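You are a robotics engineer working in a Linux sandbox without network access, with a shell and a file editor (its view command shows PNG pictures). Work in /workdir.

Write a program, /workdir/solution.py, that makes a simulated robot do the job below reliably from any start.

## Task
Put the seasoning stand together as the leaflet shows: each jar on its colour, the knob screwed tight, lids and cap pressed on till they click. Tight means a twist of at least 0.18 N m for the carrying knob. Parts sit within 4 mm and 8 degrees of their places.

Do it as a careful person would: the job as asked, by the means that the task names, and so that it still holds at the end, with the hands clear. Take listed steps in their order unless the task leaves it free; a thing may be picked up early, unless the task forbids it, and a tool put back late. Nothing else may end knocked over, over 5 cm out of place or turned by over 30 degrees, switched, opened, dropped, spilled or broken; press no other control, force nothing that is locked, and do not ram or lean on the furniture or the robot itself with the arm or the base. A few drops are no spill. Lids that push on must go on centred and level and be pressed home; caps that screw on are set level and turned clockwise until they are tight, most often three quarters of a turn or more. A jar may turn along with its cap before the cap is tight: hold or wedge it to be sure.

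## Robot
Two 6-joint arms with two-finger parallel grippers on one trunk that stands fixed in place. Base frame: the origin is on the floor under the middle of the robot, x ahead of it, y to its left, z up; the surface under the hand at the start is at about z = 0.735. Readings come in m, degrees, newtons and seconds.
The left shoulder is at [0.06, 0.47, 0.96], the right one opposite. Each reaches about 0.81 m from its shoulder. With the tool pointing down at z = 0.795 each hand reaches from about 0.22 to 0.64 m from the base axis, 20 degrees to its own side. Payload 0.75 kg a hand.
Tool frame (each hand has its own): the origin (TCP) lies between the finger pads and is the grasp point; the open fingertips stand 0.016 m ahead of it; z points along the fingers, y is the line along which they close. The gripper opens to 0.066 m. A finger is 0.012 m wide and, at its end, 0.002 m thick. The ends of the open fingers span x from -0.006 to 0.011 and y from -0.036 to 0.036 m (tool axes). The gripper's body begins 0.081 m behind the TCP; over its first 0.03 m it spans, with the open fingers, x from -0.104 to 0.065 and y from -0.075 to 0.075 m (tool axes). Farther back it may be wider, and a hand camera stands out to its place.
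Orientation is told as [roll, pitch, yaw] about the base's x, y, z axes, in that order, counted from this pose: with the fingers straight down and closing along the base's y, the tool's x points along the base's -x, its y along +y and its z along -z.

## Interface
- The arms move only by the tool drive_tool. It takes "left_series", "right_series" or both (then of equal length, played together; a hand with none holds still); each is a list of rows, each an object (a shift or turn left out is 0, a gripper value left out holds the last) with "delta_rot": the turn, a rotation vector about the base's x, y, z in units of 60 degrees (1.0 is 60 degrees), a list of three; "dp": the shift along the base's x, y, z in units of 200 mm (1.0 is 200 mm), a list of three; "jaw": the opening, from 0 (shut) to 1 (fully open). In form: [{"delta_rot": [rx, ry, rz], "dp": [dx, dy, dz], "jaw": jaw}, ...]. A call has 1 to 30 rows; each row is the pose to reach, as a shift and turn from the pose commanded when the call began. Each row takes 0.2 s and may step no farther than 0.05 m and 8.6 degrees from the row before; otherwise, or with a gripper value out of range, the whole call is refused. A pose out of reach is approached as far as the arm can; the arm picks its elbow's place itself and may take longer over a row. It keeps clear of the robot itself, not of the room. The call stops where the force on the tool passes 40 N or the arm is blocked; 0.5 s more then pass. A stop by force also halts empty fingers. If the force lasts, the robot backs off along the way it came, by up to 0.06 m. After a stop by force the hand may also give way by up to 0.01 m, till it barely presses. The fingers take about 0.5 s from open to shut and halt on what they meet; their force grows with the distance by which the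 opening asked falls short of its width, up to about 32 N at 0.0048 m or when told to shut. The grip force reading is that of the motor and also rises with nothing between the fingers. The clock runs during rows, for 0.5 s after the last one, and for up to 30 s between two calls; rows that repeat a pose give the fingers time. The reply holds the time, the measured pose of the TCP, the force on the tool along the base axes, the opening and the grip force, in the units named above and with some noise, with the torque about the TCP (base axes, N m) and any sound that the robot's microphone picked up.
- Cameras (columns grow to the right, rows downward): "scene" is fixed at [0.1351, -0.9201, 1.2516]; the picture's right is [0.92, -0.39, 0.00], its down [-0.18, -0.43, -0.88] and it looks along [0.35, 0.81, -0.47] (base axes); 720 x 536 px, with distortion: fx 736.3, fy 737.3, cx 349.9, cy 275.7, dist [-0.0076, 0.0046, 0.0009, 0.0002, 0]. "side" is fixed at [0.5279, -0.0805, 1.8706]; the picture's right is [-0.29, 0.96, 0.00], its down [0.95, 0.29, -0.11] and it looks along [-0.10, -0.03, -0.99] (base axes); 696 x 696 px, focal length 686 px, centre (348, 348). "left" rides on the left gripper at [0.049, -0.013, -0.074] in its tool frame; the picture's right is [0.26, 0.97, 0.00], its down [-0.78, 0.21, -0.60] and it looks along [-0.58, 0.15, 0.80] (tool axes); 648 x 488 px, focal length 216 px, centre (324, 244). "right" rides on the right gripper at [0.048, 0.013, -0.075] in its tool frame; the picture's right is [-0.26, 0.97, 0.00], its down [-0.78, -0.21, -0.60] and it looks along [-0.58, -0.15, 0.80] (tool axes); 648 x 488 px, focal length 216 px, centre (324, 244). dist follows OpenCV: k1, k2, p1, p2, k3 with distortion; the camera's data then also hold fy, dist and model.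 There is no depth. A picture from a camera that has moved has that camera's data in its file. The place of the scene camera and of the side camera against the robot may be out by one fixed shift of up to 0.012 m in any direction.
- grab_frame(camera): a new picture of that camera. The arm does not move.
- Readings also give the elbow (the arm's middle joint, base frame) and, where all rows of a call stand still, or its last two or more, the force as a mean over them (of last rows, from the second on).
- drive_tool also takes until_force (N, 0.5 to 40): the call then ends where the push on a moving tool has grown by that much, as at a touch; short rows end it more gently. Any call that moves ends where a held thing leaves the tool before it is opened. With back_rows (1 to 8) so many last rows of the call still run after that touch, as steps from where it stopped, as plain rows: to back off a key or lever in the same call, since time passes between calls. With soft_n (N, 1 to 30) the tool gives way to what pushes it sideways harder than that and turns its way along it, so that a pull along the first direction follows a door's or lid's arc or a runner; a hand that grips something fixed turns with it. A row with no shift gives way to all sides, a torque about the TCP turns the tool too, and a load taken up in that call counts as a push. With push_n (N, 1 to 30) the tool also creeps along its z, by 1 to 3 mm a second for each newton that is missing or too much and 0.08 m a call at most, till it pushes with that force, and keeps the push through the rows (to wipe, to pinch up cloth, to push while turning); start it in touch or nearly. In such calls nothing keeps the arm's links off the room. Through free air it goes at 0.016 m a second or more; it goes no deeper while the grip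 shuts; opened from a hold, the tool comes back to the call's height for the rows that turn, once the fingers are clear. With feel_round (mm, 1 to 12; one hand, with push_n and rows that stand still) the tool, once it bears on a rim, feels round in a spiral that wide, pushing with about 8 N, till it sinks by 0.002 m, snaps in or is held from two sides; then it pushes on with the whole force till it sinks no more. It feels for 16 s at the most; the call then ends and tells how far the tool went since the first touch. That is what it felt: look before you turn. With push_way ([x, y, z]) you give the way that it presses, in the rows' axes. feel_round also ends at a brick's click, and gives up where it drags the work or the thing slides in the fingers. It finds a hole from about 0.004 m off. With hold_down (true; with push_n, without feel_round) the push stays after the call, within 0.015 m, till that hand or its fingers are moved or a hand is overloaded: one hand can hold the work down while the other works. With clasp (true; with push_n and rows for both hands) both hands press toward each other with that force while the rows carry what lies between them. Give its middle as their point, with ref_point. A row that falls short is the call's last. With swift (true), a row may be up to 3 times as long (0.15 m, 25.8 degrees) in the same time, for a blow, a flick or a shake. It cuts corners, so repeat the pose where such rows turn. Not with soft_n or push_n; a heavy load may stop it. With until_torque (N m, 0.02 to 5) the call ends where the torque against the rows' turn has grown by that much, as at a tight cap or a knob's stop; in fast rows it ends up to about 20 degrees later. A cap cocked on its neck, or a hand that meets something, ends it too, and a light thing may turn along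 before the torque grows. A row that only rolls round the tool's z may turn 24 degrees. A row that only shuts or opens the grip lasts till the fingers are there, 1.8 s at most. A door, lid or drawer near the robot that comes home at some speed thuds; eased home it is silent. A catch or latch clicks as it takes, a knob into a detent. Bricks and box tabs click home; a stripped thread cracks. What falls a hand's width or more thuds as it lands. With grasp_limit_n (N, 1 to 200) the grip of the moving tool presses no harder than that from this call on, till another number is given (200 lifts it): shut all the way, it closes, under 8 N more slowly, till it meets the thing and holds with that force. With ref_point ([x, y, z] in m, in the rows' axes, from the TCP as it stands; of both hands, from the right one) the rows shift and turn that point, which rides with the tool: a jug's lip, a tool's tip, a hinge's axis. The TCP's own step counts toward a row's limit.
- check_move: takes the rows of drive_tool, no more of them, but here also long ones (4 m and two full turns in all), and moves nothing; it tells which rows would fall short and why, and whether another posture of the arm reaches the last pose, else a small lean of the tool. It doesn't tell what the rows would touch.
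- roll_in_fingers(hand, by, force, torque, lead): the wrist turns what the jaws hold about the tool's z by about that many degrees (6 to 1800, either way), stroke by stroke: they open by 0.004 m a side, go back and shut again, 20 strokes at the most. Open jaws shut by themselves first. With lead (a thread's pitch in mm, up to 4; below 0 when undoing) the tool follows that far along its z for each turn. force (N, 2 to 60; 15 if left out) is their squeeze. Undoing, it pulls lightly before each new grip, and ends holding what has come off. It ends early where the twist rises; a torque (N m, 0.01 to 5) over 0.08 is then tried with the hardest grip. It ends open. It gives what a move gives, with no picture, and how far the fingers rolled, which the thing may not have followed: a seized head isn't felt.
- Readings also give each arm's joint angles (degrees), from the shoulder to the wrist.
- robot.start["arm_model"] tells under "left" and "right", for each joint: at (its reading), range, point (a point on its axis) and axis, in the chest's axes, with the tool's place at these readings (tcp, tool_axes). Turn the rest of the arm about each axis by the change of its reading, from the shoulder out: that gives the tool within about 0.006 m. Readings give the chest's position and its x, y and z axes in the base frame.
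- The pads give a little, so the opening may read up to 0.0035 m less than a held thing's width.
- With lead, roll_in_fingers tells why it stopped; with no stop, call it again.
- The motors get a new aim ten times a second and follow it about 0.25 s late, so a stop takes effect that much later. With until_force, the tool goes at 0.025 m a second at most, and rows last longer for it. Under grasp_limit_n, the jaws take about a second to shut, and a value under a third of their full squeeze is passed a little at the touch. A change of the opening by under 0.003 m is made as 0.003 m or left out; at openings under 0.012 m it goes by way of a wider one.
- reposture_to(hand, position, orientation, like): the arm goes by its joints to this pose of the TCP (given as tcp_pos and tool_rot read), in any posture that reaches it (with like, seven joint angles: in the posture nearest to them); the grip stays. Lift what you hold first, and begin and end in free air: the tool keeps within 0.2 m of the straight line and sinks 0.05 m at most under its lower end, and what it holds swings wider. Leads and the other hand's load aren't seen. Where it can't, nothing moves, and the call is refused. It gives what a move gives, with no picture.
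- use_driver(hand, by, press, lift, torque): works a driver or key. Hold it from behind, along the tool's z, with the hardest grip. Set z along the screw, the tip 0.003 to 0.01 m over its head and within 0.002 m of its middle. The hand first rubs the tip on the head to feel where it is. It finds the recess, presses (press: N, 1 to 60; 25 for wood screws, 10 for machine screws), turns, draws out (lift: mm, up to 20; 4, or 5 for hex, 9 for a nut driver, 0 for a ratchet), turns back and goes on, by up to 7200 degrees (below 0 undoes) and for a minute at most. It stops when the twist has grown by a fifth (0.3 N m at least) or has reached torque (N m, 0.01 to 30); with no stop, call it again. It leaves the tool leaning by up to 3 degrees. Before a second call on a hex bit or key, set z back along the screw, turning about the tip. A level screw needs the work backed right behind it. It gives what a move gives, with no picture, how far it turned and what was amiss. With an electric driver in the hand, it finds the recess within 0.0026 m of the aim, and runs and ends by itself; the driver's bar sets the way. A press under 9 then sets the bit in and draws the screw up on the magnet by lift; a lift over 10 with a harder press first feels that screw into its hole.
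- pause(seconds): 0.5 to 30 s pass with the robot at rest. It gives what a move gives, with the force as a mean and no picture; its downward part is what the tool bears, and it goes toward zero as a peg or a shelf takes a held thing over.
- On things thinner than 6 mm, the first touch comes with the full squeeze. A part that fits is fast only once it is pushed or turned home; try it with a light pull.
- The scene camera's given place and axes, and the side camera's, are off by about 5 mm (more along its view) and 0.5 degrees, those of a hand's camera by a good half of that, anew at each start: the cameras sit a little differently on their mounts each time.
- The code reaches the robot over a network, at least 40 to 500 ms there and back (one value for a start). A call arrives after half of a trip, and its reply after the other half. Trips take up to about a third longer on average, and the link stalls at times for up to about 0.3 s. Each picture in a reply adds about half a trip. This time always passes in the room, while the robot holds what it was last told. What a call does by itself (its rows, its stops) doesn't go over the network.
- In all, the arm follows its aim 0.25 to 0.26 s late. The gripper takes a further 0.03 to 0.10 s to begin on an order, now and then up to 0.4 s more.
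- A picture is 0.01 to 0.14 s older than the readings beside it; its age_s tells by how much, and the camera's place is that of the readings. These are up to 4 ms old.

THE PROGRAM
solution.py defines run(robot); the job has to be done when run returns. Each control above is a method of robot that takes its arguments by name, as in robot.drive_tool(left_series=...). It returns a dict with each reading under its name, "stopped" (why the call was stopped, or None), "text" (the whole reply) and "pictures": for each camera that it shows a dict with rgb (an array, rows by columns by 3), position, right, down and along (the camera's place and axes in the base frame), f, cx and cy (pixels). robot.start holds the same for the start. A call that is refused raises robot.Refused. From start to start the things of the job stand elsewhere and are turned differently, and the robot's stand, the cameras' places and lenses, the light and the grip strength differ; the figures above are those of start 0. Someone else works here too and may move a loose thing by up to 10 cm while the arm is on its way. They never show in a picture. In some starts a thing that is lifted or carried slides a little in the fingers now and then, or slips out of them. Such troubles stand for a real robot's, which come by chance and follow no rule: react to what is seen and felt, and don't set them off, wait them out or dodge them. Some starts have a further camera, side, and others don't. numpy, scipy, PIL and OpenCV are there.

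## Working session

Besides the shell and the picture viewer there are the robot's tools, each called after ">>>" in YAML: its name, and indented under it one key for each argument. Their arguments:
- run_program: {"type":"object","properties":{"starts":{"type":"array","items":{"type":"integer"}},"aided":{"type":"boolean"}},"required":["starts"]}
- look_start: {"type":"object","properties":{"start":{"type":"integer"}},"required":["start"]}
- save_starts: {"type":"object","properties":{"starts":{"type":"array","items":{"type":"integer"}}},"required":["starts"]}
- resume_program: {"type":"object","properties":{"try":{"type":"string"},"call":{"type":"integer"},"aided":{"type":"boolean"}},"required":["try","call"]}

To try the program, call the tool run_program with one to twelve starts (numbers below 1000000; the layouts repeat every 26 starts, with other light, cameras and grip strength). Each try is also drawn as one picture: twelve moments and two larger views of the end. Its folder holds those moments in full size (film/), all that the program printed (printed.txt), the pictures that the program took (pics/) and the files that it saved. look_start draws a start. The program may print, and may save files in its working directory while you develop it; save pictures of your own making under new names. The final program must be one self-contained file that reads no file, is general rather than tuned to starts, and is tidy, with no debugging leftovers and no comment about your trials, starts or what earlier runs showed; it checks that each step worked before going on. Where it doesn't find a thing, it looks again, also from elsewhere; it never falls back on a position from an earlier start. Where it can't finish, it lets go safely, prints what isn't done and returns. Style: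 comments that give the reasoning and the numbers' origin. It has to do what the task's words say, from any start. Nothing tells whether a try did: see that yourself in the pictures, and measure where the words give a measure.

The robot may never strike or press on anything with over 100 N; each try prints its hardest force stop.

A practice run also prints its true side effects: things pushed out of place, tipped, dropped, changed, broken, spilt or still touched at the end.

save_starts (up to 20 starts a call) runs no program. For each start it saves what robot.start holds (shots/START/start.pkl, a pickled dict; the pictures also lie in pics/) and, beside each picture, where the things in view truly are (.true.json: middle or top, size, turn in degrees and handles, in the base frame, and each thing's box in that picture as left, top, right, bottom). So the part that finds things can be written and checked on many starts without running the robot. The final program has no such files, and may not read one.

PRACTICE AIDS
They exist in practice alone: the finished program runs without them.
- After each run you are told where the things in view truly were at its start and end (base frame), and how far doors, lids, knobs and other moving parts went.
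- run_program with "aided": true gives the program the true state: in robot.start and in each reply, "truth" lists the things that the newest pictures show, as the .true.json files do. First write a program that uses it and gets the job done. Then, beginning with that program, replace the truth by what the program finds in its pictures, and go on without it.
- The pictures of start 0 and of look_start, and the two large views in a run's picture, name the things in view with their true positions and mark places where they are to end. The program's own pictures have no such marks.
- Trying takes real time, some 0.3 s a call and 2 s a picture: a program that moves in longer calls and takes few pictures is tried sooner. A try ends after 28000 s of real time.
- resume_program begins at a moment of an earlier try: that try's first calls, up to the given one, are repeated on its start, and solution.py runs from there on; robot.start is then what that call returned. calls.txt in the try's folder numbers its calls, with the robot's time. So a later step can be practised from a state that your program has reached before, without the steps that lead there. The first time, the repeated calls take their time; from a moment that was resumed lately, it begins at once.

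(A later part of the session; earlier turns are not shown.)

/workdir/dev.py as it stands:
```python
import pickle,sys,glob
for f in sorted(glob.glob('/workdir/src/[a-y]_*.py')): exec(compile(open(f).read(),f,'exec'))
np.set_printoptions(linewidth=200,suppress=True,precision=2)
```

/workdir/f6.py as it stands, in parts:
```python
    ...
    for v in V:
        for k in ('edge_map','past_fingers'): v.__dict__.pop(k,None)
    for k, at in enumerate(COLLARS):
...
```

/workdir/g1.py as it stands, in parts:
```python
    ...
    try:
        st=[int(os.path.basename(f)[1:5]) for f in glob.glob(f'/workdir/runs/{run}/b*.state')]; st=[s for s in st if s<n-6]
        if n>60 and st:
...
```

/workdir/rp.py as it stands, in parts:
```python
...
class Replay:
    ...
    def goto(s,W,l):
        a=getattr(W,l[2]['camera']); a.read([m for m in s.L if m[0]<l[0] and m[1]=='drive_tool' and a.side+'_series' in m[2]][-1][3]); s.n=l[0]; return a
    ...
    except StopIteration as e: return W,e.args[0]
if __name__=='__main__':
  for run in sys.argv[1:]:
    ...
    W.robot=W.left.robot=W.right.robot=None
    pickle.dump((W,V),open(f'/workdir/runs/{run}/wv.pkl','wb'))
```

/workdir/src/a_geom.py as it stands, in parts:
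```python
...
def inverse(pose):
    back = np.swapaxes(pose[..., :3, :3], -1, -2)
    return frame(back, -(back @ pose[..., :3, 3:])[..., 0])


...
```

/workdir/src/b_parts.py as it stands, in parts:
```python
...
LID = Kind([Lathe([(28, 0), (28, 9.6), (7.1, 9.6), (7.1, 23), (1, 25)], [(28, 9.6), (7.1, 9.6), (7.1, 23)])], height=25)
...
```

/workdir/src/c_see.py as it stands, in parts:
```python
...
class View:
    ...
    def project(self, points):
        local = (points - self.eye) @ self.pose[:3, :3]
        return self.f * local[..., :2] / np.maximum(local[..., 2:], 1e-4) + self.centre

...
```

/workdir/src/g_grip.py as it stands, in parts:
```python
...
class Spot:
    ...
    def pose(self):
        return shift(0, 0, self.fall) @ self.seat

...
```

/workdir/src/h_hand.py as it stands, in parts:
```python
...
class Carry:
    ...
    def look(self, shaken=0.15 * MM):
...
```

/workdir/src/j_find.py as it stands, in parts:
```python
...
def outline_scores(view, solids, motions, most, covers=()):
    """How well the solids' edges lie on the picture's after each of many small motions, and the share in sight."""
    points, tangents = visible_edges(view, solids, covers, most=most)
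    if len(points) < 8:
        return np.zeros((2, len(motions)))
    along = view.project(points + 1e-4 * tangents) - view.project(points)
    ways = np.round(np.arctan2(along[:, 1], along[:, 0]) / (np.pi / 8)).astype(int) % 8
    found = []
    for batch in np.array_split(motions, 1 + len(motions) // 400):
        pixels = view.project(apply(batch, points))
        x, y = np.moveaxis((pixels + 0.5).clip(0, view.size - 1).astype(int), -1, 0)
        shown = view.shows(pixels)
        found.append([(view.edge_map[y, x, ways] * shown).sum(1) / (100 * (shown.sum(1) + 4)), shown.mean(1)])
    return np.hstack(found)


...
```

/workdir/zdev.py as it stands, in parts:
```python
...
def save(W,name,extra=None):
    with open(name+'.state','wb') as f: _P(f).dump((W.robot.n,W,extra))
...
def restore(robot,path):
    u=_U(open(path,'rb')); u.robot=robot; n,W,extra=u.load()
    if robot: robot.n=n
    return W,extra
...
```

>>> run_program:
  starts: [175,176,178,180,183,186,188,189,191,193,195,198]
  aided: true

```text
start 175: the program ran to its end; ended at 1744 s after 965 calls; force stops 0; side effects: none; picture: runs/023_start175/film.png
truly, at the start (base frame, m): bamboo spacer middle [0.352, -0.267, 0.75], turned 10.0 degrees; bamboo guard plate middle [0.595, 0.179, 0.763], turned -90.0 degrees; chilli jar middle [0.356, -0.382, 0.77], turned -25.0 degrees; sugar jar middle [0.427, -0.509, 0.78], turned -116.0 degrees; peanut jar middle [0.518, -0.361, 0.78], turned -87.0 degrees; pickle jar middle [0.508, -0.449, 0.78], turned -26.0 degrees; bamboo spoon middle [0.445, 0.269, 0.796], turned -90.0 degrees; bamboo spoon middle [0.445, 0.209, 0.796], turned -90.0 degrees; bamboo spoon middle [0.445, 0.149, 0.796], turned -90.0 degrees; bamboo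 spoon middle [0.445, 0.089, 0.796], turned -90.0 degrees; toothpick pot middle [0.626, 0.012, 0.78], turned -179.0 degrees; carrying knob middle [0.52, -0.275, 0.76], turned -155.0 degrees; jar lid middle [0.625, -0.181, 0.757], turned -90.0 degrees; jar lid middle [0.624, -0.281, 0.757], turned 125.0 degrees; jar lid middle [0.613, -0.414, 0.757], turned -14.0 degrees; jar lid middle [0.609, -0.508, 0.757], turned 38.0 degrees
truly, at the end (base frame, m): bamboo spacer middle [0.475, -0.109, 0.78], turned 14.0 degrees; bamboo guard plate middle [0.475, -0.108, 0.797], turned -91.0 degrees; chilli jar middle [0.44, -0.051, 0.79], turned -51.0 degrees; sugar jar middle [0.438, -0.163, 0.79], turned -76.0 degrees; peanut jar middle [0.509, -0.053, 0.79], turned -91.0 degrees; pickle jar middle [0.51, -0.163, 0.79], turned 56.0 degrees; bamboo spoon middle [0.509, -0.001, 0.806], turned -93.0 degrees; bamboo spoon middle [0.438, -0.216, 0.806], turned -91.0 degrees; bamboo spoon middle [0.508, -0.217, 0.806], turned -90.0 degrees; bamboo spoon middle [0.463, 0.064, 0.751], turned -110.0 degrees; toothpick pot middle [0.429, -0.109, 0.79], turned 112.0 degrees; carrying knob middle [0.475, -0.108, 0.845], turned 156.0 degrees; jar lid middle [0.438, -0.163, 0.83], turned -88.0 degrees; jar lid middle [0.44, -0.051, 0.83], turned 151.0 degrees; jar lid middle [0.51, -0.163, 0.83], turned -18.0 degrees; jar lid middle [0.509, -0.053, 0.83], turned 84.0 degrees
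Setback: the pot slipped out of the fingers
Setback: the knob slipped out of the fingers
Setback: the peanut jar slipped out of the fingers
Setback: the cap has been moved
Setback: the lid 3 slipped out of the fingers
Setback: the spoon 1 slipped out of the fingers
Setback: no spoon 1 is known within reach
failed ['spoon beside the chilli jar'] calls 965 real 3623 cpu 282

start 176: the program ran to its end; ended at 1433 s after 971 calls; force stops 0; side effects: none; picture: runs/023_start176/film.png
truly, at the start (base frame, m): bamboo spacer middle [0.363, -0.24, 0.75], turned -101.0 degrees; bamboo guard plate middle [0.595, 0.229, 0.763], turned -90.0 degrees; chilli jar middle [0.413, -0.311, 0.78], turned 106.0 degrees; sugar jar middle [0.434, -0.43, 0.78], turned 146.0 degrees; peanut jar middle [0.528, -0.311, 0.78], turned -90.0 degrees; pickle jar middle [0.528, -0.401, 0.78], turned -90.0 degrees; bamboo spoon middle [0.445, 0.319, 0.796], turned -90.0 degrees; bamboo spoon middle [0.445, 0.259, 0.796], turned -90.0 degrees; bamboo spoon middle [0.445, 0.199, 0.796], turned -90.0 degrees; bamboo spoon middle [0.445, 0.139, 0.796], turned -90.0 degrees; toothpick pot middle [0.596, 0.048, 0.78], turned -100.0 degrees; carrying knob middle [0.51, -0.231, 0.79], turned -90.0 degrees; jar lid middle [0.625, -0.131, 0.757], turned -90.0 degrees; jar lid middle [0.625, -0.221, 0.757], turned -90.0 degrees; jar lid middle [0.617, -0.328, 0.757], turned -165.0 degrees; jar lid middle [0.618, -0.446, 0.757], turned 128.0 degrees
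truly, at the end (base frame, m): bamboo spacer middle [0.475, -0.059, 0.78], turned -112.0 degrees; bamboo guard plate middle [0.475, -0.059, 0.797], turned -89.0 degrees; chilli jar middle [0.438, -0.005, 0.79], turned 97.0 degrees; sugar jar middle [0.441, -0.116, 0.79], turned -168.0 degrees; peanut jar middle [0.507, -0.001, 0.79], turned -57.0 degrees; pickle jar middle [0.51, -0.116, 0.79], turned -29.0 degrees; bamboo spoon middle [0.51, -0.166, 0.806], turned -88.0 degrees; bamboo spoon middle [0.438, 0.049, 0.806], turned -89.0 degrees; bamboo spoon middle [0.509, 0.049, 0.806], turned -88.0 degrees; bamboo spoon middle [0.44, -0.167, 0.806], turned -89.0 degrees; toothpick pot middle [0.428, -0.061, 0.79], turned 174.0 degrees; carrying knob middle [0.475, -0.059, 0.845], turned -15.0 degrees; jar lid middle [0.441, -0.116, 0.83], turned -90.0 degrees; jar lid middle [0.438, -0.005, 0.83], turned -69.0 degrees; jar lid middle [0.51, -0.116, 0.83], turned -141.0 degrees; jar lid middle [0.507, -0.001, 0.83], turned -163.0 degrees
Setback: the cap slipped out of the fingers
Setback: no cap is known within reach
Setback: the knob slipped out of the fingers
Setback: the pickle jar slipped out of the fingers
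Setback: the lid 2 slipped out of the fingers
Setback: the spoon 1 slipped out of the fingers
Setback: no cap is known within reach
failed ['cap on the pot'] calls 971 real 3199 cpu 259

start 178: the program ran to its end; ended at 1560 s after 1089 calls; force stops 0; side effects: none; picture: runs/023_start178/film.png
truly, at the start (base frame, m): bamboo spacer middle [0.43, -0.249, 0.76], turned 141.0 degrees; bamboo guard plate middle [0.595, 0.229, 0.763], turned -90.0 degrees; chilli jar middle [0.355, -0.296, 0.77], turned -106.0 degrees; sugar jar middle [0.409, -0.414, 0.78], turned 135.0 degrees; peanut jar middle [0.528, -0.311, 0.78], turned -90.0 degrees; pickle jar middle [0.528, -0.401, 0.78], turned -90.0 degrees; bamboo spoon middle [0.445, 0.319, 0.796], turned -90.0 degrees; bamboo spoon middle [0.445, 0.259, 0.796], turned -90.0 degrees; bamboo spoon middle [0.445, 0.199, 0.796], turned -90.0 degrees; bamboo spoon middle [0.445, 0.139, 0.796], turned -90.0 degrees; toothpick pot middle [0.653, 0.022, 0.78], turned 95.0 degrees; carrying knob middle [0.553, -0.244, 0.76], turned -5.0 degrees; jar lid middle [0.625, -0.131, 0.757], turned -90.0 degrees; jar lid middle [0.649, -0.238, 0.757], turned -7.0 degrees; jar lid middle [0.611, -0.369, 0.757], turned -84.0 degrees; jar lid middle [0.609, -0.446, 0.757], turned 89.0 degrees
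truly, at the end (base frame, m): bamboo spacer middle [0.484, -0.054, 0.78], turned 151.0 degrees; bamboo guard plate middle [0.485, -0.055, 0.797], turned -90.0 degrees; chilli jar middle [0.449, 0.003, 0.79], turned -90.0 degrees; sugar jar middle [0.448, -0.111, 0.79], turned 161.0 degrees; peanut jar middle [0.519, 0.003, 0.79], turned -63.0 degrees; pickle jar middle [0.518, -0.111, 0.79], turned -20.0 degrees; bamboo spoon middle [0.518, 0.055, 0.806], turned -92.0 degrees; bamboo spoon middle [0.447, -0.161, 0.806], turned -90.0 degrees; bamboo spoon middle [0.384, -0.049, 0.756], turned 121.0 degrees; bamboo spoon middle [0.518, -0.163, 0.806], turned -90.0 degrees; toothpick pot middle [0.438, -0.053, 0.79], turned -15.0 degrees; carrying knob middle [0.484, -0.054, 0.845], turned 94.0 degrees; jar lid middle [0.448, -0.111, 0.83], turned -78.0 degrees; jar lid middle [0.449, 0.003, 0.83], turned 11.0 degrees; jar lid middle [0.518, -0.111, 0.83], turned -40.0 degrees; jar lid middle [0.519, 0.003, 0.83], turned 158.0 degrees
Setback: the cap slipped out of the fingers
Setback: the knob slipped out of the fingers
Setback: the peanut jar slipped out of the fingers
Setback: the lid 1 slipped out of the fingers
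Setback: the spoon 2 slipped out of the fingers
Setback: no spoon 2 is known within reach
failed ['spoon beside the chilli jar'] calls 1089 real 3487 cpu 357

start 180: the program ran to its end; ended at 1566 s after 1062 calls; force stops 0; side effects: none; picture: runs/023_start180/film.png
truly, at the start (base frame, m): bamboo spacer middle [0.343, -0.22, 0.75], turned -2.0 degrees; bamboo guard plate middle [0.595, 0.229, 0.763], turned -90.0 degrees; chilli jar middle [0.365, -0.287, 0.774], turned -1.0 degrees; sugar jar middle [0.455, -0.46, 0.78], turned -11.0 degrees; peanut jar middle [0.545, -0.312, 0.78], turned -152.0 degrees; pickle jar middle [0.533, -0.391, 0.78], turned -11.0 degrees; bamboo spoon middle [0.445, 0.319, 0.796], turned -90.0 degrees; bamboo spoon middle [0.445, 0.259, 0.796], turned -90.0 degrees; bamboo spoon middle [0.445, 0.199, 0.796], turned -90.0 degrees; bamboo spoon middle [0.445, 0.139, 0.796], turned -90.0 degrees; toothpick pot middle [0.606, 0.04, 0.78], turned 13.0 degrees; carrying knob middle [0.51, -0.231, 0.79], turned -90.0 degrees; jar lid middle [0.645, -0.118, 0.757], turned 146.0 degrees; jar lid middle [0.625, -0.221, 0.757], turned -90.0 degrees; jar lid middle [0.641, -0.326, 0.757], turned 82.0 degrees; jar lid middle [0.619, -0.469, 0.757], turned 36.0 degrees
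truly, at the end (base frame, m): bamboo spacer middle [0.477, -0.059, 0.78], turned -76.0 degrees; bamboo guard plate middle [0.477, -0.059, 0.797], turned -92.0 degrees; chilli jar middle [0.443, -0.003, 0.79], turned -97.0 degrees; sugar jar middle [0.44, -0.113, 0.79], turned 32.0 degrees; peanut jar middle [0.513, -0.003, 0.79], turned -126.0 degrees; pickle jar middle [0.511, -0.117, 0.79], turned 74.0 degrees; bamboo spoon middle [0.444, 0.051, 0.806], turned -92.0 degrees; bamboo spoon middle [0.514, 0.048, 0.806], turned -92.0 degrees; bamboo spoon middle [0.439, -0.165, 0.806], turned -92.0 degrees; bamboo spoon middle [0.508, -0.169, 0.806], turned -93.0 degrees; toothpick pot middle [0.432, -0.057, 0.79], turned -57.0 degrees; carrying knob middle [0.478, -0.059, 0.845], turned -107.0 degrees; jar lid middle [0.44, -0.113, 0.83], turned 160.0 degrees; jar lid middle [0.443, -0.003, 0.83], turned -57.0 degrees; jar lid middle [0.511, -0.117, 0.83], turned 111.0 degrees; jar lid middle [0.513, -0.003, 0.83], turned 100.0 degrees
Setback: the cap slipped out of the fingers
Setback: the cap isn't seen where it was
Setback: the plate slipped out of the fingers
Setback: the peanut jar slipped out of the fingers
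Setback: the chilli jar doesn't go in
Setback: the lid 3 slipped out of the fingers
Setback: the spoon 1 slipped out of the fingers
failed [] calls 1062 real 3370 cpu 269

start 183: the program ran to its end; ended at 1736 s after 1081 calls; force stops 0; side effects: none; picture: runs/023_start183/film.png
truly, at the start (base frame, m): bamboo spacer middle [0.362, -0.197, 0.75], turned -116.0 degrees; bamboo guard plate middle [0.595, 0.229, 0.763], turned -90.0 degrees; chilli jar middle [0.364, -0.262, 0.77], turned 75.0 degrees; sugar jar middle [0.443, -0.444, 0.78], turned -144.0 degrees; peanut jar middle [0.528, -0.311, 0.78], turned -90.0 degrees; pickle jar middle [0.543, -0.403, 0.78], turned -154.0 degrees; bamboo spoon middle [0.445, 0.319, 0.796], turned -90.0 degrees; bamboo spoon middle [0.445, 0.259, 0.796], turned -90.0 degrees; bamboo spoon middle [0.445, 0.199, 0.796], turned -90.0 degrees; bamboo spoon middle [0.445, 0.139, 0.796], turned -90.0 degrees; toothpick pot middle [0.66, 0.057, 0.78], turned -99.0 degrees; carrying knob middle [0.51, -0.231, 0.79], turned -90.0 degrees; jar lid middle [0.643, -0.126, 0.757], turned 10.0 degrees; jar lid middle [0.624, -0.234, 0.757], turned -157.0 degrees; jar lid middle [0.625, -0.311, 0.757], turned -90.0 degrees; jar lid middle [0.634, -0.454, 0.757], turned -115.0 degrees
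truly, at the end (base frame, m): bamboo spacer middle [0.475, -0.058, 0.78], turned -162.0 degrees; bamboo guard plate middle [0.476, -0.058, 0.797], turned -90.0 degrees; chilli jar middle [0.44, -0.004, 0.79], turned 6.0 degrees; sugar jar middle [0.441, -0.116, 0.79], turned -100.0 degrees; peanut jar middle [0.51, -0.001, 0.79], turned -51.0 degrees; pickle jar middle [0.51, -0.114, 0.79], turned -96.0 degrees; bamboo spoon middle [0.51, 0.05, 0.807], turned -88.0 degrees; bamboo spoon middle [0.442, -0.167, 0.806], turned -89.0 degrees; bamboo spoon middle [0.512, -0.165, 0.806], turned -88.0 degrees; bamboo spoon middle [0.355, 0.149, 0.745], turned -117.0 degrees; toothpick pot middle [0.281, -0.137, 0.77], turned 179.0 degrees; carrying knob middle [0.475, -0.058, 0.845], turned 31.0 degrees; jar lid middle [0.441, -0.116, 0.83], turned 25.0 degrees; jar lid middle [0.44, -0.004, 0.83], turned -122.0 degrees; jar lid middle [0.51, -0.114, 0.83], turned -63.0 degrees; jar lid middle [0.51, -0.001, 0.83], turned -41.0 degrees
Setback: the knob slipped out of the fingers
Setback: the chilli jar slipped out of the fingers
Setback: the lid 2 slipped out of the fingers
Setback: the spoon 1 slipped out of the fingers
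Setback: no spoon 1 is known within reach
Setback: the pot slipped out of the fingers
Setback: no pot is known within reach
failed ['spoon beside the chilli jar', 'toothpick pot in its hole', 'cap on the pot'] calls 1081 real 3535 cpu 386

start 186: the program ran to its end; ended at 2172 s after 1157 calls; force stops 0; side effects: none; picture: runs/023_start186/film.png
truly, at the start (base frame, m): bamboo spacer middle [0.368, -0.231, 0.745], turned 86.0 degrees; bamboo guard plate middle [0.595, 0.229, 0.763], turned -90.0 degrees; chilli jar middle [0.399, -0.332, 0.78], turned 104.0 degrees; sugar jar middle [0.446, -0.543, 0.76], turned 179.0 degrees; peanut jar middle [0.53, -0.335, 0.78], turned -3.0 degrees; pickle jar middle [0.562, -0.431, 0.78], turned -77.0 degrees; bamboo spoon middle [0.445, 0.319, 0.796], turned -90.0 degrees; bamboo spoon middle [0.445, 0.259, 0.796], turned -90.0 degrees; bamboo spoon middle [0.445, 0.199, 0.796], turned -90.0 degrees; bamboo spoon middle [0.445, 0.139, 0.796], turned -90.0 degrees; toothpick pot middle [0.581, -0.035, 0.78], turned 74.0 degrees; carrying knob middle [0.51, -0.231, 0.79], turned -90.0 degrees; jar lid middle [0.625, -0.131, 0.757], turned -90.0 degrees; jar lid middle [0.615, -0.23, 0.757], turned 17.0 degrees; jar lid middle [0.631, -0.32, 0.757], turned -36.0 degrees; jar lid middle [0.644, -0.441, 0.757], turned 175.0 degrees
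truly, at the end (base frame, m): bamboo spacer middle [0.474, -0.054, 0.78], turned -113.0 degrees; bamboo guard plate middle [0.474, -0.054, 0.797], turned -89.0 degrees; chilli jar middle [0.438, 0.003, 0.79], turned 83.0 degrees; sugar jar middle [0.438, -0.111, 0.79], turned -174.0 degrees; peanut jar middle [0.507, 0.003, 0.79], turned 43.0 degrees; pickle jar middle [0.508, -0.109, 0.79], turned 1.0 degrees; bamboo spoon middle [0.509, -0.161, 0.806], turned -89.0 degrees; bamboo spoon middle [0.506, 0.055, 0.806], turned -89.0 degrees; bamboo spoon middle [0.439, -0.161, 0.806], turned -89.0 degrees; bamboo spoon middle [0.436, 0.054, 0.806], turned -89.0 degrees; toothpick pot middle [0.428, -0.055, 0.79], turned 73.0 degrees; carrying knob middle [0.473, -0.054, 0.845], turned -93.0 degrees; jar lid middle [0.438, -0.111, 0.83], turned -82.0 degrees; jar lid middle [0.438, 0.003, 0.83], turned 73.0 degrees; jar lid middle [0.508, -0.109, 0.83], turned -17.0 degrees; jar lid middle [0.507, 0.003, 0.83], turned -111.0 degrees
Setback: the cap slipped out of the fingers
Setback: the spacer doesn't go in
Setback: the plate slipped out of the fingers
Setback: the peanut jar slipped out of the fingers
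Setback: the lid 1 slipped out of the fingers
Setback: the spoon 1 slipped out of the fingers
failed [] calls 1157 real 4415 cpu 399

start 188: the program ran to its end; ended at 2040 s after 1181 calls; force stops 0; side effects: none; picture: runs/023_start188/film.png
truly, at the start (base frame, m): bamboo spacer middle [0.509, -0.352, 0.76], turned -95.0 degrees; bamboo guard plate middle [0.595, 0.229, 0.763], turned -90.0 degrees; chilli jar middle [0.435, -0.377, 0.78], turned 170.0 degrees; sugar jar middle [0.453, -0.464, 0.78], turned 170.0 degrees; peanut jar middle [0.325, -0.217, 0.76], turned 80.0 degrees; pickle jar middle [0.532, -0.454, 0.78], turned 177.0 degrees; bamboo spoon middle [0.445, 0.319, 0.796], turned -90.0 degrees; bamboo spoon middle [0.445, 0.259, 0.796], turned -90.0 degrees; bamboo spoon middle [0.445, 0.199, 0.796], turned -90.0 degrees; bamboo spoon middle [0.445, 0.139, 0.796], turned -90.0 degrees; toothpick pot middle [0.66, 0.013, 0.78], turned 114.0 degrees; carrying knob middle [0.53, -0.242, 0.76], turned -136.0 degrees; jar lid middle [0.625, -0.131, 0.757], turned -90.0 degrees; jar lid middle [0.625, -0.221, 0.757], turned -90.0 degrees; jar lid middle [0.62, -0.481, 0.756], turned -71.0 degrees; jar lid middle [0.644, -0.398, 0.757], turned 7.0 degrees
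truly, at the end (base frame, m): bamboo spacer middle [0.481, -0.056, 0.78], turned -67.0 degrees; bamboo guard plate middle [0.481, -0.055, 0.797], turned -91.0 degrees; chilli jar middle [0.445, -0.001, 0.79], turned -160.0 degrees; sugar jar middle [0.444, -0.113, 0.79], turned -147.0 degrees; peanut jar middle [0.515, 0.001, 0.79], turned -22.0 degrees; pickle jar middle [0.514, -0.113, 0.79], turned -111.0 degrees; bamboo spoon middle [0.445, -0.164, 0.806], turned -90.0 degrees; bamboo spoon middle [0.515, 0.053, 0.807], turned -90.0 degrees; bamboo spoon middle [0.372, 0.202, 0.747], turned -102.0 degrees; bamboo spoon middle [0.514, -0.165, 0.806], turned -90.0 degrees; toothpick pot middle [0.433, -0.056, 0.79], turned -34.0 degrees; carrying knob middle [0.48, -0.056, 0.845], turned 122.0 degrees; jar lid middle [0.296, -0.231, 0.749], turned 119.0 degrees; jar lid middle [0.445, -0.001, 0.83], turned -71.0 degrees; jar lid middle [0.515, 0.001, 0.83], turned -13.0 degrees; jar lid middle [0.514, -0.113, 0.83], turned 44.0 degrees
Setback: the cap slipped out of the fingers
Setback: the knob slipped out of the fingers
Setback: the peanut jar slipped out of the fingers
Setback: the lid 2 slipped out of the fingers
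Setback: the fingers didn't close on the lid 2 as they should
Setback: the fingers didn't close on the lid 2 as they should
Setback: the fingers didn't close on the lid 2 as they should
Setback: the fingers didn't close on the lid 2 as they should
Setback: the fingers didn't close on the lid 2 as they should
Setback: the fingers didn't close on the lid 2 as they should
Setback: the fingers didn't close on the lid 2 as they should
Setback: the fingers didn't close on the lid 2 as they should
Setback: the fingers didn't close on the lid 2 as they should
Setback: the fingers didn't close on the lid 2 as they should
Setback: the fingers didn't close on the lid 2 as they should
Setback: the spoon 2 slipped out of the fingers
Setback: no spoon 2 is known within reach
failed ['lid on the sugar jar', 'spoon beside the chilli jar'] calls 1181 real 3979 cpu 342

start 189: the program ran to its end; ended at 1320 s after 980 calls; force stops 0; side effects: none; picture: runs/023_start189/film.png
truly, at the start (base frame, m): bamboo spacer middle [0.342, -0.016, 0.75], turned 13.0 degrees; bamboo guard plate middle [0.595, 0.429, 0.763], turned -90.0 degrees; chilli jar middle [0.45, -0.128, 0.78], turned -33.0 degrees; sugar jar middle [0.448, -0.304, 0.774], turned -59.0 degrees; peanut jar middle [0.528, -0.111, 0.78], turned -90.0 degrees; pickle jar middle [0.528, -0.201, 0.78], turned -90.0 degrees; bamboo spoon middle [0.445, 0.519, 0.796], turned -90.0 degrees; bamboo spoon middle [0.445, 0.459, 0.796], turned -90.0 degrees; bamboo spoon middle [0.445, 0.399, 0.796], turned -90.0 degrees; bamboo spoon middle [0.445, 0.339, 0.796], turned -90.0 degrees; toothpick pot middle [0.607, 0.191, 0.78], turned 175.0 degrees; carrying knob middle [0.51, -0.031, 0.79], turned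 -90.0 degrees; jar lid middle [0.605, 0.128, 0.757], turned 64.0 degrees; jar lid middle [0.596, -0.033, 0.757], turned -6.0 degrees; jar lid middle [0.625, -0.111, 0.757], turned -90.0 degrees; jar lid middle [0.617, -0.221, 0.757], turned -122.0 degrees
truly, at the end (base frame, m): bamboo spacer middle [0.483, 0.144, 0.78], turned 62.0 degrees; bamboo guard plate middle [0.484, 0.144, 0.797], turned -90.0 degrees; chilli jar middle [0.448, 0.201, 0.79], turned -2.0 degrees; sugar jar middle [0.449, 0.088, 0.79], turned 74.0 degrees; peanut jar middle [0.518, 0.201, 0.79], turned -101.0 degrees; pickle jar middle [0.518, 0.089, 0.79], turned 5.0 degrees; bamboo spoon middle [0.519, 0.036, 0.806], turned -86.0 degrees; bamboo spoon middle [0.448, 0.253, 0.806], turned -90.0 degrees; bamboo spoon middle [0.518, 0.253, 0.806], turned -89.0 degrees; bamboo spoon middle [0.449, 0.037, 0.806], turned -89.0 degrees; toothpick pot middle [0.439, 0.144, 0.79], turned -172.0 degrees; carrying knob middle [0.484, 0.145, 0.845], turned -88.0 degrees; jar lid middle [0.518, 0.201, 0.83], turned 8.0 degrees; jar lid middle [0.449, 0.088, 0.83], turned 5.0 degrees; jar lid middle [0.448, 0.201, 0.83], turned -30.0 degrees; jar lid middle [0.518, 0.089, 0.83], turned -169.0 degrees
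Setback: the pot slipped out of the fingers
Setback: the spacer slipped out of the fingers
Setback: the chilli jar slipped out of the fingers
Setback: the lid 2 slipped out of the fingers
Setback: the lid 2 doesn't reach its place as it is held now
Setback: the spoon 1 slipped out of the fingers
failed [] calls 980 real 2938 cpu 243

start 191: the program ran to its end; ended at 1525 s after 972 calls; force stops 0; side effects: none; picture: runs/023_start191/film.png
truly, at the start (base frame, m): bamboo spacer middle [0.411, -0.256, 0.76], turned -168.0 degrees; bamboo guard plate middle [0.595, 0.179, 0.763], turned -90.0 degrees; chilli jar middle [0.344, -0.332, 0.77], turned 110.0 degrees; sugar jar middle [0.474, -0.591, 0.76], turned -3.0 degrees; peanut jar middle [0.528, -0.361, 0.78], turned -90.0 degrees; pickle jar middle [0.528, -0.451, 0.78], turned -90.0 degrees; bamboo spoon middle [0.445, 0.269, 0.796], turned -90.0 degrees; bamboo spoon middle [0.445, 0.209, 0.796], turned -90.0 degrees; bamboo spoon middle [0.445, 0.149, 0.796], turned -90.0 degrees; bamboo spoon middle [0.445, 0.089, 0.796], turned -90.0 degrees; toothpick pot middle [0.656, 0.017, 0.78], turned 145.0 degrees; carrying knob middle [0.51, -0.281, 0.79], turned -90.0 degrees; jar lid middle [0.625, -0.181, 0.757], turned -90.0 degrees; jar lid middle [0.649, -0.261, 0.757], turned 43.0 degrees; jar lid middle [0.608, -0.35, 0.757], turned -170.0 degrees; jar lid middle [0.622, -0.492, 0.757], turned -73.0 degrees
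truly, at the end (base frame, m): bamboo spacer middle [0.484, -0.106, 0.78], turned -163.0 degrees; bamboo guard plate middle [0.484, -0.106, 0.797], turned -89.0 degrees; chilli jar middle [0.448, -0.051, 0.79], turned 65.0 degrees; sugar jar middle [0.449, -0.164, 0.79], turned 127.0 degrees; peanut jar middle [0.518, -0.049, 0.79], turned -29.0 degrees; pickle jar middle [0.519, -0.162, 0.79], turned -7.0 degrees; bamboo spoon middle [0.516, 0.004, 0.806], turned -89.0 degrees; bamboo spoon middle [0.451, -0.216, 0.806], turned -89.0 degrees; bamboo spoon middle [0.49, 0.147, 0.751], turned 1.0 degrees; bamboo spoon middle [0.521, -0.214, 0.806], turned -88.0 degrees; toothpick pot middle [0.439, -0.107, 0.79], turned 41.0 degrees; carrying knob middle [0.484, -0.106, 0.845], turned -70.0 degrees; jar lid middle [0.449, -0.164, 0.83], turned -93.0 degrees; jar lid middle [0.448, -0.051, 0.83], turned 72.0 degrees; jar lid middle [0.519, -0.162, 0.83], turned -147.0 degrees; jar lid middle [0.518, -0.049, 0.83], turned -27.0 degrees
Setback: the plate slipped out of the fingers
Setback: the peanut jar slipped out of the fingers
Setback: the lid 3 slipped out of the fingers
Setback: the spoon 2 slipped out of the fingers
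Setback: no spoon 2 is known within reach
Setback: the cap slipped out of the fingers
Setback: no cap is known within reach
Setback: the right hand doesn't get round the cap
failed ['spoon beside the chilli jar'] calls 972 real 3273 cpu 349

start 193: the program ran to its end; ended at 1659 s after 1086 calls; force stops 0; side effects: none; picture: runs/023_start193/film.png
truly, at the start (base frame, m): bamboo spacer middle [0.375, -0.237, 0.745], turned -94.0 degrees; bamboo guard plate middle [0.595, 0.229, 0.763], turned -90.0 degrees; chilli jar middle [0.44, -0.311, 0.78], turned -90.0 degrees; sugar jar middle [0.416, -0.425, 0.78], turned -50.0 degrees; peanut jar middle [0.551, -0.315, 0.78], turned 99.0 degrees; pickle jar middle [0.532, -0.449, 0.78], turned -177.0 degrees; bamboo spoon middle [0.445, 0.319, 0.796], turned -90.0 degrees; bamboo spoon middle [0.445, 0.259, 0.796], turned -90.0 degrees; bamboo spoon middle [0.445, 0.199, 0.796], turned -90.0 degrees; bamboo spoon middle [0.445, 0.139, 0.796], turned -90.0 degrees; toothpick pot middle [0.654, 0.056, 0.78], turned 176.0 degrees; carrying knob middle [0.516, -0.249, 0.76], turned -90.0 degrees; jar lid middle [0.616, -0.093, 0.757], turned -136.0 degrees; jar lid middle [0.599, -0.232, 0.757], turned -65.0 degrees; jar lid middle [0.625, -0.311, 0.757], turned -90.0 degrees; jar lid middle [0.632, -0.464, 0.757], turned -165.0 degrees
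truly, at the end (base frame, m): bamboo spacer middle [0.476, -0.059, 0.78], turned -142.0 degrees; bamboo guard plate middle [0.476, -0.061, 0.797], turned -91.0 degrees; chilli jar middle [0.442, -0.004, 0.79], turned -117.0 degrees; sugar jar middle [0.439, -0.116, 0.79], turned -12.0 degrees; peanut jar middle [0.512, -0.004, 0.79], turned 147.0 degrees; pickle jar middle [0.51, -0.117, 0.79], turned -108.0 degrees; bamboo spoon middle [0.508, -0.169, 0.806], turned -92.0 degrees; bamboo spoon middle [0.438, -0.168, 0.806], turned -90.0 degrees; bamboo spoon middle [0.513, 0.048, 0.806], turned -92.0 degrees; bamboo spoon middle [0.499, 0.131, 0.754], turned 113.0 degrees; toothpick pot middle [0.431, -0.059, 0.79], turned 22.0 degrees; carrying knob middle [0.476, -0.06, 0.845], turned -51.0 degrees; jar lid middle [0.512, -0.004, 0.83], turned -22.0 degrees; jar lid middle [0.442, -0.004, 0.83], turned -56.0 degrees; jar lid middle [0.439, -0.116, 0.83], turned -60.0 degrees; jar lid middle [0.51, -0.117, 0.83], turned -127.0 degrees
Setback: the spacer slipped out of the fingers
Setback: the peanut jar slipped out of the fingers
Setback: the chilli jar slipped out of the fingers
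Setback: the lid 1 slipped out of the fingers
Setback: the spoon 1 slipped out of the fingers
Setback: no spoon 1 is known within reach
Setback: the cap slipped out of the fingers
failed ['spoon beside the chilli jar'] calls 1086 real 3438 cpu 342

start 195: the program ran to its end; ended at 2481 s after 1701 calls; force stops 0; side effects: none; picture: runs/023_start195/film.png
truly, at the start (base frame, m): bamboo spacer middle [0.394, -0.273, 0.75], turned 110.0 degrees; bamboo guard plate middle [0.645, 0.179, 0.763], turned -90.0 degrees; chilli jar middle [0.494, -0.394, 0.78], turned 175.0 degrees; sugar jar middle [0.452, -0.519, 0.78], turned 35.0 degrees; peanut jar middle [0.578, -0.361, 0.78], turned -90.0 degrees; pickle jar middle [0.564, -0.441, 0.78], turned -17.0 degrees; bamboo spoon middle [0.495, 0.269, 0.796], turned -90.0 degrees; bamboo spoon middle [0.495, 0.209, 0.796], turned -90.0 degrees; bamboo spoon middle [0.495, 0.149, 0.796], turned -90.0 degrees; bamboo spoon middle [0.495, 0.089, 0.796], turned -90.0 degrees; toothpick pot middle [0.665, -0.043, 0.78], turned -105.0 degrees; carrying knob middle [0.582, -0.283, 0.76], turned 11.0 degrees; jar lid middle [0.675, -0.181, 0.757], turned -90.0 degrees; jar lid middle [0.675, -0.271, 0.757], turned -90.0 degrees; jar lid middle [0.681, -0.386, 0.757], turned -63.0 degrees; jar lid middle [0.644, -0.532, 0.756], turned -16.0 degrees
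truly, at the end (base frame, m): bamboo spacer middle [0.528, -0.096, 0.78], turned 114.0 degrees; bamboo guard plate middle [0.528, -0.095, 0.797], turned -94.0 degrees; chilli jar middle [0.495, -0.038, 0.79], turned 173.0 degrees; sugar jar middle [0.489, -0.15, 0.79], turned 81.0 degrees; peanut jar middle [0.282, 0.245, 0.77], turned 42.0 degrees; pickle jar middle [0.559, -0.154, 0.79], turned 51.0 degrees; bamboo spoon middle [0.485, -0.202, 0.806], turned -95.0 degrees; bamboo spoon middle [0.569, 0.009, 0.806], turned -93.0 degrees; bamboo spoon middle [0.451, 0.141, 0.752], turned -95.0 degrees; bamboo spoon middle [0.554, -0.206, 0.806], turned -94.0 degrees; toothpick pot middle [0.356, -0.15, 0.748], turned 118.0 degrees; carrying knob middle [0.527, -0.096, 0.845], turned 159.0 degrees; jar lid middle [0.676, -0.181, 0.757], turned -90.0 degrees; jar lid middle [0.489, -0.15, 0.83], turned -74.0 degrees; jar lid middle [0.495, -0.038, 0.83], turned -25.0 degrees; jar lid middle [0.559, -0.154, 0.83], turned 45.0 degrees
Setback: the plate slipped out of the fingers
Setback: the peanut jar slipped out of the fingers
Setback: the left hand doesn't get round the peanut jar
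Setback: the peanut jar isn't seen where it was
Setback: the peanut jar doesn't go in
Setback: the peanut jar doesn't reach its place as it is held now
Setback: the peanut jar doesn't go in
Setback: the peanut jar doesn't go in
Setback: the peanut jar doesn't go in
Setback: the peanut jar doesn't go in
Setback: the peanut jar doesn't go in
Setback: the lid 1 slipped out of the fingers
Setback: the spoon 2 slipped out of the fingers
Setback: no spoon 2 is known within reach
Setback: the pot slipped out of the fingers
ame(camera=arm.side)["pictures"][arm.side])
                ~~~~~~~~~~~~~~~~~~~~~^^^^^^^^^^^^^^^^^
  File "solution.py", line 2363, in call
    return f(**kw)
  File "solution.py", line 2251, in call
    if s.n>1700: raise KeyboardInterrupt
                 ^^^^^^^^^^^^^^^^^^^^^^^
KeyboardInterrupt

failed ['peanut jar on its colour', 'lid on the peanut jar', 'spoon beside the chilli jar'] calls 1701 real 5645 cpu 465

start 198: the program ran to its end; ended at 2145 s after 1270 calls; force stops 0; side effects: none; picture: runs/023_start198/film.png
truly, at the start (base frame, m): bamboo spacer middle [0.457, -0.219, 0.76], turned 66.0 degrees; bamboo guard plate middle [0.595, 0.229, 0.763], turned -90.0 degrees; chilli jar middle [0.365, -0.333, 0.77], turned -147.0 degrees; sugar jar middle [0.425, -0.544, 0.76], turned -174.0 degrees; peanut jar middle [0.521, -0.352, 0.78], turned 163.0 degrees; pickle jar middle [0.53, -0.438, 0.78], turned -101.0 degrees; bamboo spoon middle [0.445, 0.319, 0.796], turned -90.0 degrees; bamboo spoon middle [0.445, 0.259, 0.796], turned -90.0 degrees; bamboo spoon middle [0.445, 0.199, 0.796], turned -90.0 degrees; bamboo spoon middle [0.445, 0.139, 0.796], turned -90.0 degrees; toothpick pot middle [0.624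, 0.061, 0.78], turned 79.0 degrees; carrying knob middle [0.535, -0.237, 0.76], turned 56.0 degrees; jar lid middle [0.602, -0.101, 0.757], turned -169.0 degrees; jar lid middle [0.626, -0.209, 0.757], turned -1.0 degrees; jar lid middle [0.611, -0.319, 0.757], turned -128.0 degrees; jar lid middle [0.639, -0.484, 0.756], turned 134.0 degrees
truly, at the end (base frame, m): bamboo spacer middle [0.482, -0.057, 0.78], turned 83.0 degrees; bamboo guard plate middle [0.482, -0.057, 0.797], turned -90.0 degrees; chilli jar middle [0.447, 0.0, 0.79], turned 130.0 degrees; sugar jar middle [0.446, -0.112, 0.79], turned 12.0 degrees; peanut jar middle [0.517, 0.0, 0.79], turned -166.0 degrees; pickle jar middle [0.516, -0.114, 0.79], turned 178.0 degrees; bamboo spoon middle [0.446, -0.165, 0.806], turned -90.0 degrees; bamboo spoon middle [0.516, 0.051, 0.806], turned -89.0 degrees; bamboo spoon middle [0.515, -0.164, 0.806], turned -90.0 degrees; bamboo spoon middle [0.554, -0.272, 0.751], turned -144.0 degrees; toothpick pot middle [0.437, -0.056, 0.79], turned 5.0 degrees; carrying knob middle [0.482, -0.057, 0.845], turned 168.0 degrees; jar lid middle [0.329, -0.179, 0.749], turned 82.0 degrees; jar lid middle [0.447, 0.0, 0.83], turned 18.0 degrees; jar lid middle [0.517, 0.0, 0.83], turned -68.0 degrees; jar lid middle [0.516, -0.114, 0.83], turned 166.0 degrees
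Setback: the pot slipped out of the fingers
Setback: the pickle jar slipped out of the fingers
Setback: the lid 3 slipped out of the fingers
Setback: the lid 4 isn't seen where it was
Setback: no lid 3 is known within reach
Setback: the spoon 1 slipped out of the fingers
Setback: no spoon 1 is known within reach
Setback: the pot isn't seen where it was
Setback: the pot isn't seen where it was
Setback: the right hand doesn't get round the pot
failed ['lid on the sugar jar', 'spoon beside the chilli jar'] calls 1270 real 4154 cpu 461
```

```bash
cd /workdir && for s in 175 178 183 188 191 193 195 198 176 180 186 189; do echo "== $s"; grep -E "drop spoon|LOCATE spoon|best spoon" runs/023_start$s/log.txt | cut -c1-150; done
```

```text
== 175
681 RECOVER drop spoon 1 row 6 of 20 [439.  60. 974.]
693   best spoon 1 0.28
699   best spoon 1 0.38
699 LOCATE spoon 1 True [466.  66. 752.] axis [0.94, -0.33, 0.02]  TRUE d[-3. -2. -1.] tilt 90 yaw -110.0
892   best spoon 1 0.37
892 LOCATE spoon 1 True [467.  66. 751.] axis [0.94, -0.34, -0.01]  TRUE d[-4. -2.  0.] tilt 90 yaw -110.0
== 178
792 RECOVER drop spoon 2 row 5 of 9 [ 437. -133.  913.]
803   best spoon 2 0.30
809   best spoon 2 0.27
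809 LOCATE spoon 2 False
854   best spoon 2 0.28
860   best spoon 2 0.27
860 LOCATE spoon 2 False
1013   best spoon 2 0.28
1019   best spoon 2 0.26
1019 LOCATE spoon 2 False
== 183
693 RECOVER drop spoon 1 row 6 of 13 [428.  81. 916.]
704   best spoon 1 0.25
710   best spoon 1 0.29
710 LOCATE spoon 1 False
756   best spoon 1 0.28
762   best spoon 1 0.26
762 LOCATE spoon 1 False
961   best spoon 1 0.29
967   best spoon 1 0.26
967 LOCATE spoon 1 False
== 188
997 RECOVER drop spoon 2 row 4 of 15 [418. 197. 913.]
1008   best spoon 2 0.31
1014   best spoon 2 0.38
1014 LOCATE spoon 2 True [367. 203. 745.] axis [-0.96, 0.2, -0.18]  TRUE d[ 5. -1.  2.] tilt 100 yaw -102.0
1111   best spoon 2 0.34
1117   best spoon 2 0.37
1117 LOCATE spoon 2 True [367. 203. 745.] axis [-0.95, 0.19, -0.24]  TRUE d[ 5. -1.  2.] tilt 100 yaw -102.0
== 191
645 RECOVER drop spoon 2 row 7 of 7 [447.  90. 825.]
656   best spoon 2 0.22
662   best spoon 2 0.21
662 LOCATE spoon 2 False
708   best spoon 2 0.27
714   best spoon 2 0.30
714 LOCATE spoon 2 False
858   best spoon 2 0.27
864   best spoon 2 0.25
864 LOCATE spoon 2 False
== 193
718 RECOVER drop spoon 1 row 4 of 13 [422. 136. 914.]
729   best spoon 1 0.26
735   best spoon 1 0.27
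735 LOCATE spoon 1 False
781   best spoon 1 0.24
787   best spoon 1 0.24
787 LOCATE spoon 1 False
1001   best spoon 1 0.23
1007   best spoon 1 0.24
1007 LOCATE spoon 1 False
== 195
1460 RECOVER drop spoon 2 row 6 of 11 [491. 115. 899.]
1471   best spoon 2 0.24
1477   best spoon 2 0.31
1477 LOCATE spoon 2 False
1523   best spoon 2 0.30
1529   best spoon 2 0.31
1529 LOCATE spoon 2 True [649.  82. 748.] axis [-0.96, -0.06, -0.26]  TRUE d[-153.  127.   48.] tilt 0 yaw -90.0
1621   best spoon 2 0.26
1627   best spoon 2 0.26
1627 LOCATE spoon 2 False
1673   best spoon 2 0.31
1679   best spoon 2 0.30
1679 LOCATE spoon 2 False
== 198
818 RECOVER drop spoon 1 row 8 of 10 [ 503. -172.  900.]
829   best spoon 1 0.21
835   best spoon 1 0.21
835 LOCATE spoon 1 False
880   best spoon 1 0.26
886   best spoon 1 0.26
886 LOCATE spoon 1 False
1113   best spoon 1 0.25
1119   best spoon 1 0.27
1119 LOCATE spoon 1 False
== 176
723 RECOVER drop spoon 1 row 3 of 13 [433. 141. 895.]
734   best spoon 1 0.50
734 LOCATE spoon 1 True [446. 141. 797.] axis [0.0, -0.01, 1.0]  TRUE d[-1. -2. -1.] tilt 0 yaw -93.0
== 180
798 RECOVER drop spoon 1 row 8 of 13 [421.  10. 910.]
811   best spoon 1 0.42
811 LOCATE spoon 1 True [424.  64. 797.] axis [0.01, -0.17, 0.99]  TRUE d[ 1. 10. -1.] tilt 9 yaw -93.0
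== 186
858 RECOVER drop spoon 1 row 8 of 13 [425.  17. 917.]
871   best spoon 1 0.52
871 LOCATE spoon 1 True [428.  73. 797.] axis [-0.02, -0.22, 0.98]  TRUE d[ 2.  4. -1.] tilt 13 yaw -91.0
== 189
794 RECOVER drop spoon 1 row 3 of 21 [432. 335. 889.]
805   best spoon 1 0.55
805 LOCATE spoon 1 True [447. 335. 797.] axis [0.02, -0.01, 1.0]  TRUE d[-3.  4. -1.] tilt 0 yaw -99.0
```

```bash
cd /workdir && export OMP_NUM_THREADS=1 OPENBLAS_NUM_THREADS=1 && cat > g6.py <<'E'
# save the views of a search after a drop:  run, last call of the search, number of pictures, name
from rp import *
def grab(run,n,count,name):
    d=f'/workdir/runs/{run}'; st=[int(os.path.basename(f)[1:5]) for f in glob.glob(d+'/b*.state')]
    R=Replay(run); shots=[l for l in R.shots if l[0]<=n][-count:]
    nxt=min([s for s in st if s>=n] or [max(st)])
    W,_=restore(R,f'{d}/b{max(s for s in st if s<shots[0][0]):04d}.state')
    t=next(t for t in W.things if t.name==name); t.place=t.holder=None; t.mouths=()
    if t in W.stand: W.stand.remove(t)
    V=[]
    for l in shots:
        v=W.look(R.goto(W,l)); V.append((v,inverse(W.bench.pose)@v.pose))
    for v,p in V: v.pose=W.bench.pose@p; v.arm=v.fits=None
    tr=[x for l in R.L if shots[0][0]-1<=l[0]<=n for x in l[3].get('truth') or []]
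    pl=[x for x in tr if 'plate' in x['name']][-1]; off=W.plate.middle-pl['centre']
    T=[x for x in tr if name.split()[0] in x['name'] and ('lid' in x['name'])==(t.kind is LID)]; T=[x for x in T if x['tilt']>30] or T
    for v,_ in V:
        for k in ('edge_map','past_fingers'): v.__dict__.pop(k,None)
    W.robot=R; dev.save(W,f'{d}/drop{n}',([v for v,_ in V],name,T and (T[-1]['centre']+off,T[-1]['tilt'],T[-1]['yaw'])))
if __name__=='__main__':
    dev.Rec=Replay
    for a in sys.argv[1:]:
        s,n,c,name=a.split(':'); grab('023_start'+s,int(n),int(c),name.replace('_',' ')); print(a,flush=True)
E
(python g6.py 175:699:7:spoon_1 178:809:7:spoon_2 183:710:7:spoon_1 188:1014:7:spoon_2 > o1.txt 2>&1 & python g6.py 191:662:7:spoon_2 193:735:7:spoon_1 195:1477:7:spoon_2 198:835:7:spoon_1 > o2.txt 2>&1; wait); tail -5 o1.txt o2.txt; cat > g7.py <<'E'
from rp import *
def loadd(f):
    W,(V,name,T)=restore(None,f); return W,V,next(t for t in W.things if t.name==name),T
if __name__=='__main__':
  rows=[]
  for f in sys.argv[1:]:
    W,V,t,T=loadd(f); print(f,t.name,T); c=T[0]; row=[]
    for v in V:
        u=v.project(c); R=int(0.07*v.f/np.linalg.norm(c-v.eye))
        row.append(cv2.resize(cv2.getRectSubPix(v.rgb,(2*R,2*R),tuple(map(float,u.clip(0,v.size-1)))),(220,220),interpolation=cv2.INTER_CUBIC))
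    rows.append(np.hstack(row+[0*row[0]]*(7-len(row))))
  cv2.imwrite('v/a.png',np.vstack(rows)[...,::-1])
E
python g7.py runs/023_*/drop*.state
```

```text
runs/023_start175/drop699.state spoon 1 (array([0.5, 0.1, 0.8]), 90, -110.0)
runs/023_start178/drop809.state spoon 2 (array([ 0.5, -0.1,  0.8]), 60, -69.0)
runs/023_start183/drop710.state spoon 1 (array([0.4, 0.2, 0.7]), 98, -117.0)
runs/023_start188/drop1014.state spoon 2 (array([0.4, 0.2, 0.7]), 100, -102.0)
runs/023_start191/drop662.state spoon 2 (array([0.5, 0.1, 0.8]), 90, 1.0)
runs/023_start193/drop735.state spoon 1 (array([0.5, 0.1, 0.8]), 86, 112.0)
runs/023_start195/drop1477.state spoon 2 (array([0.5, 0.1, 0.8]), 80, -85.0)
runs/023_start198/drop835.state spoon 1 (array([ 0.5, -0.3,  0.8]), 90, -144.0)tail: option used in invalid context -- 5
```

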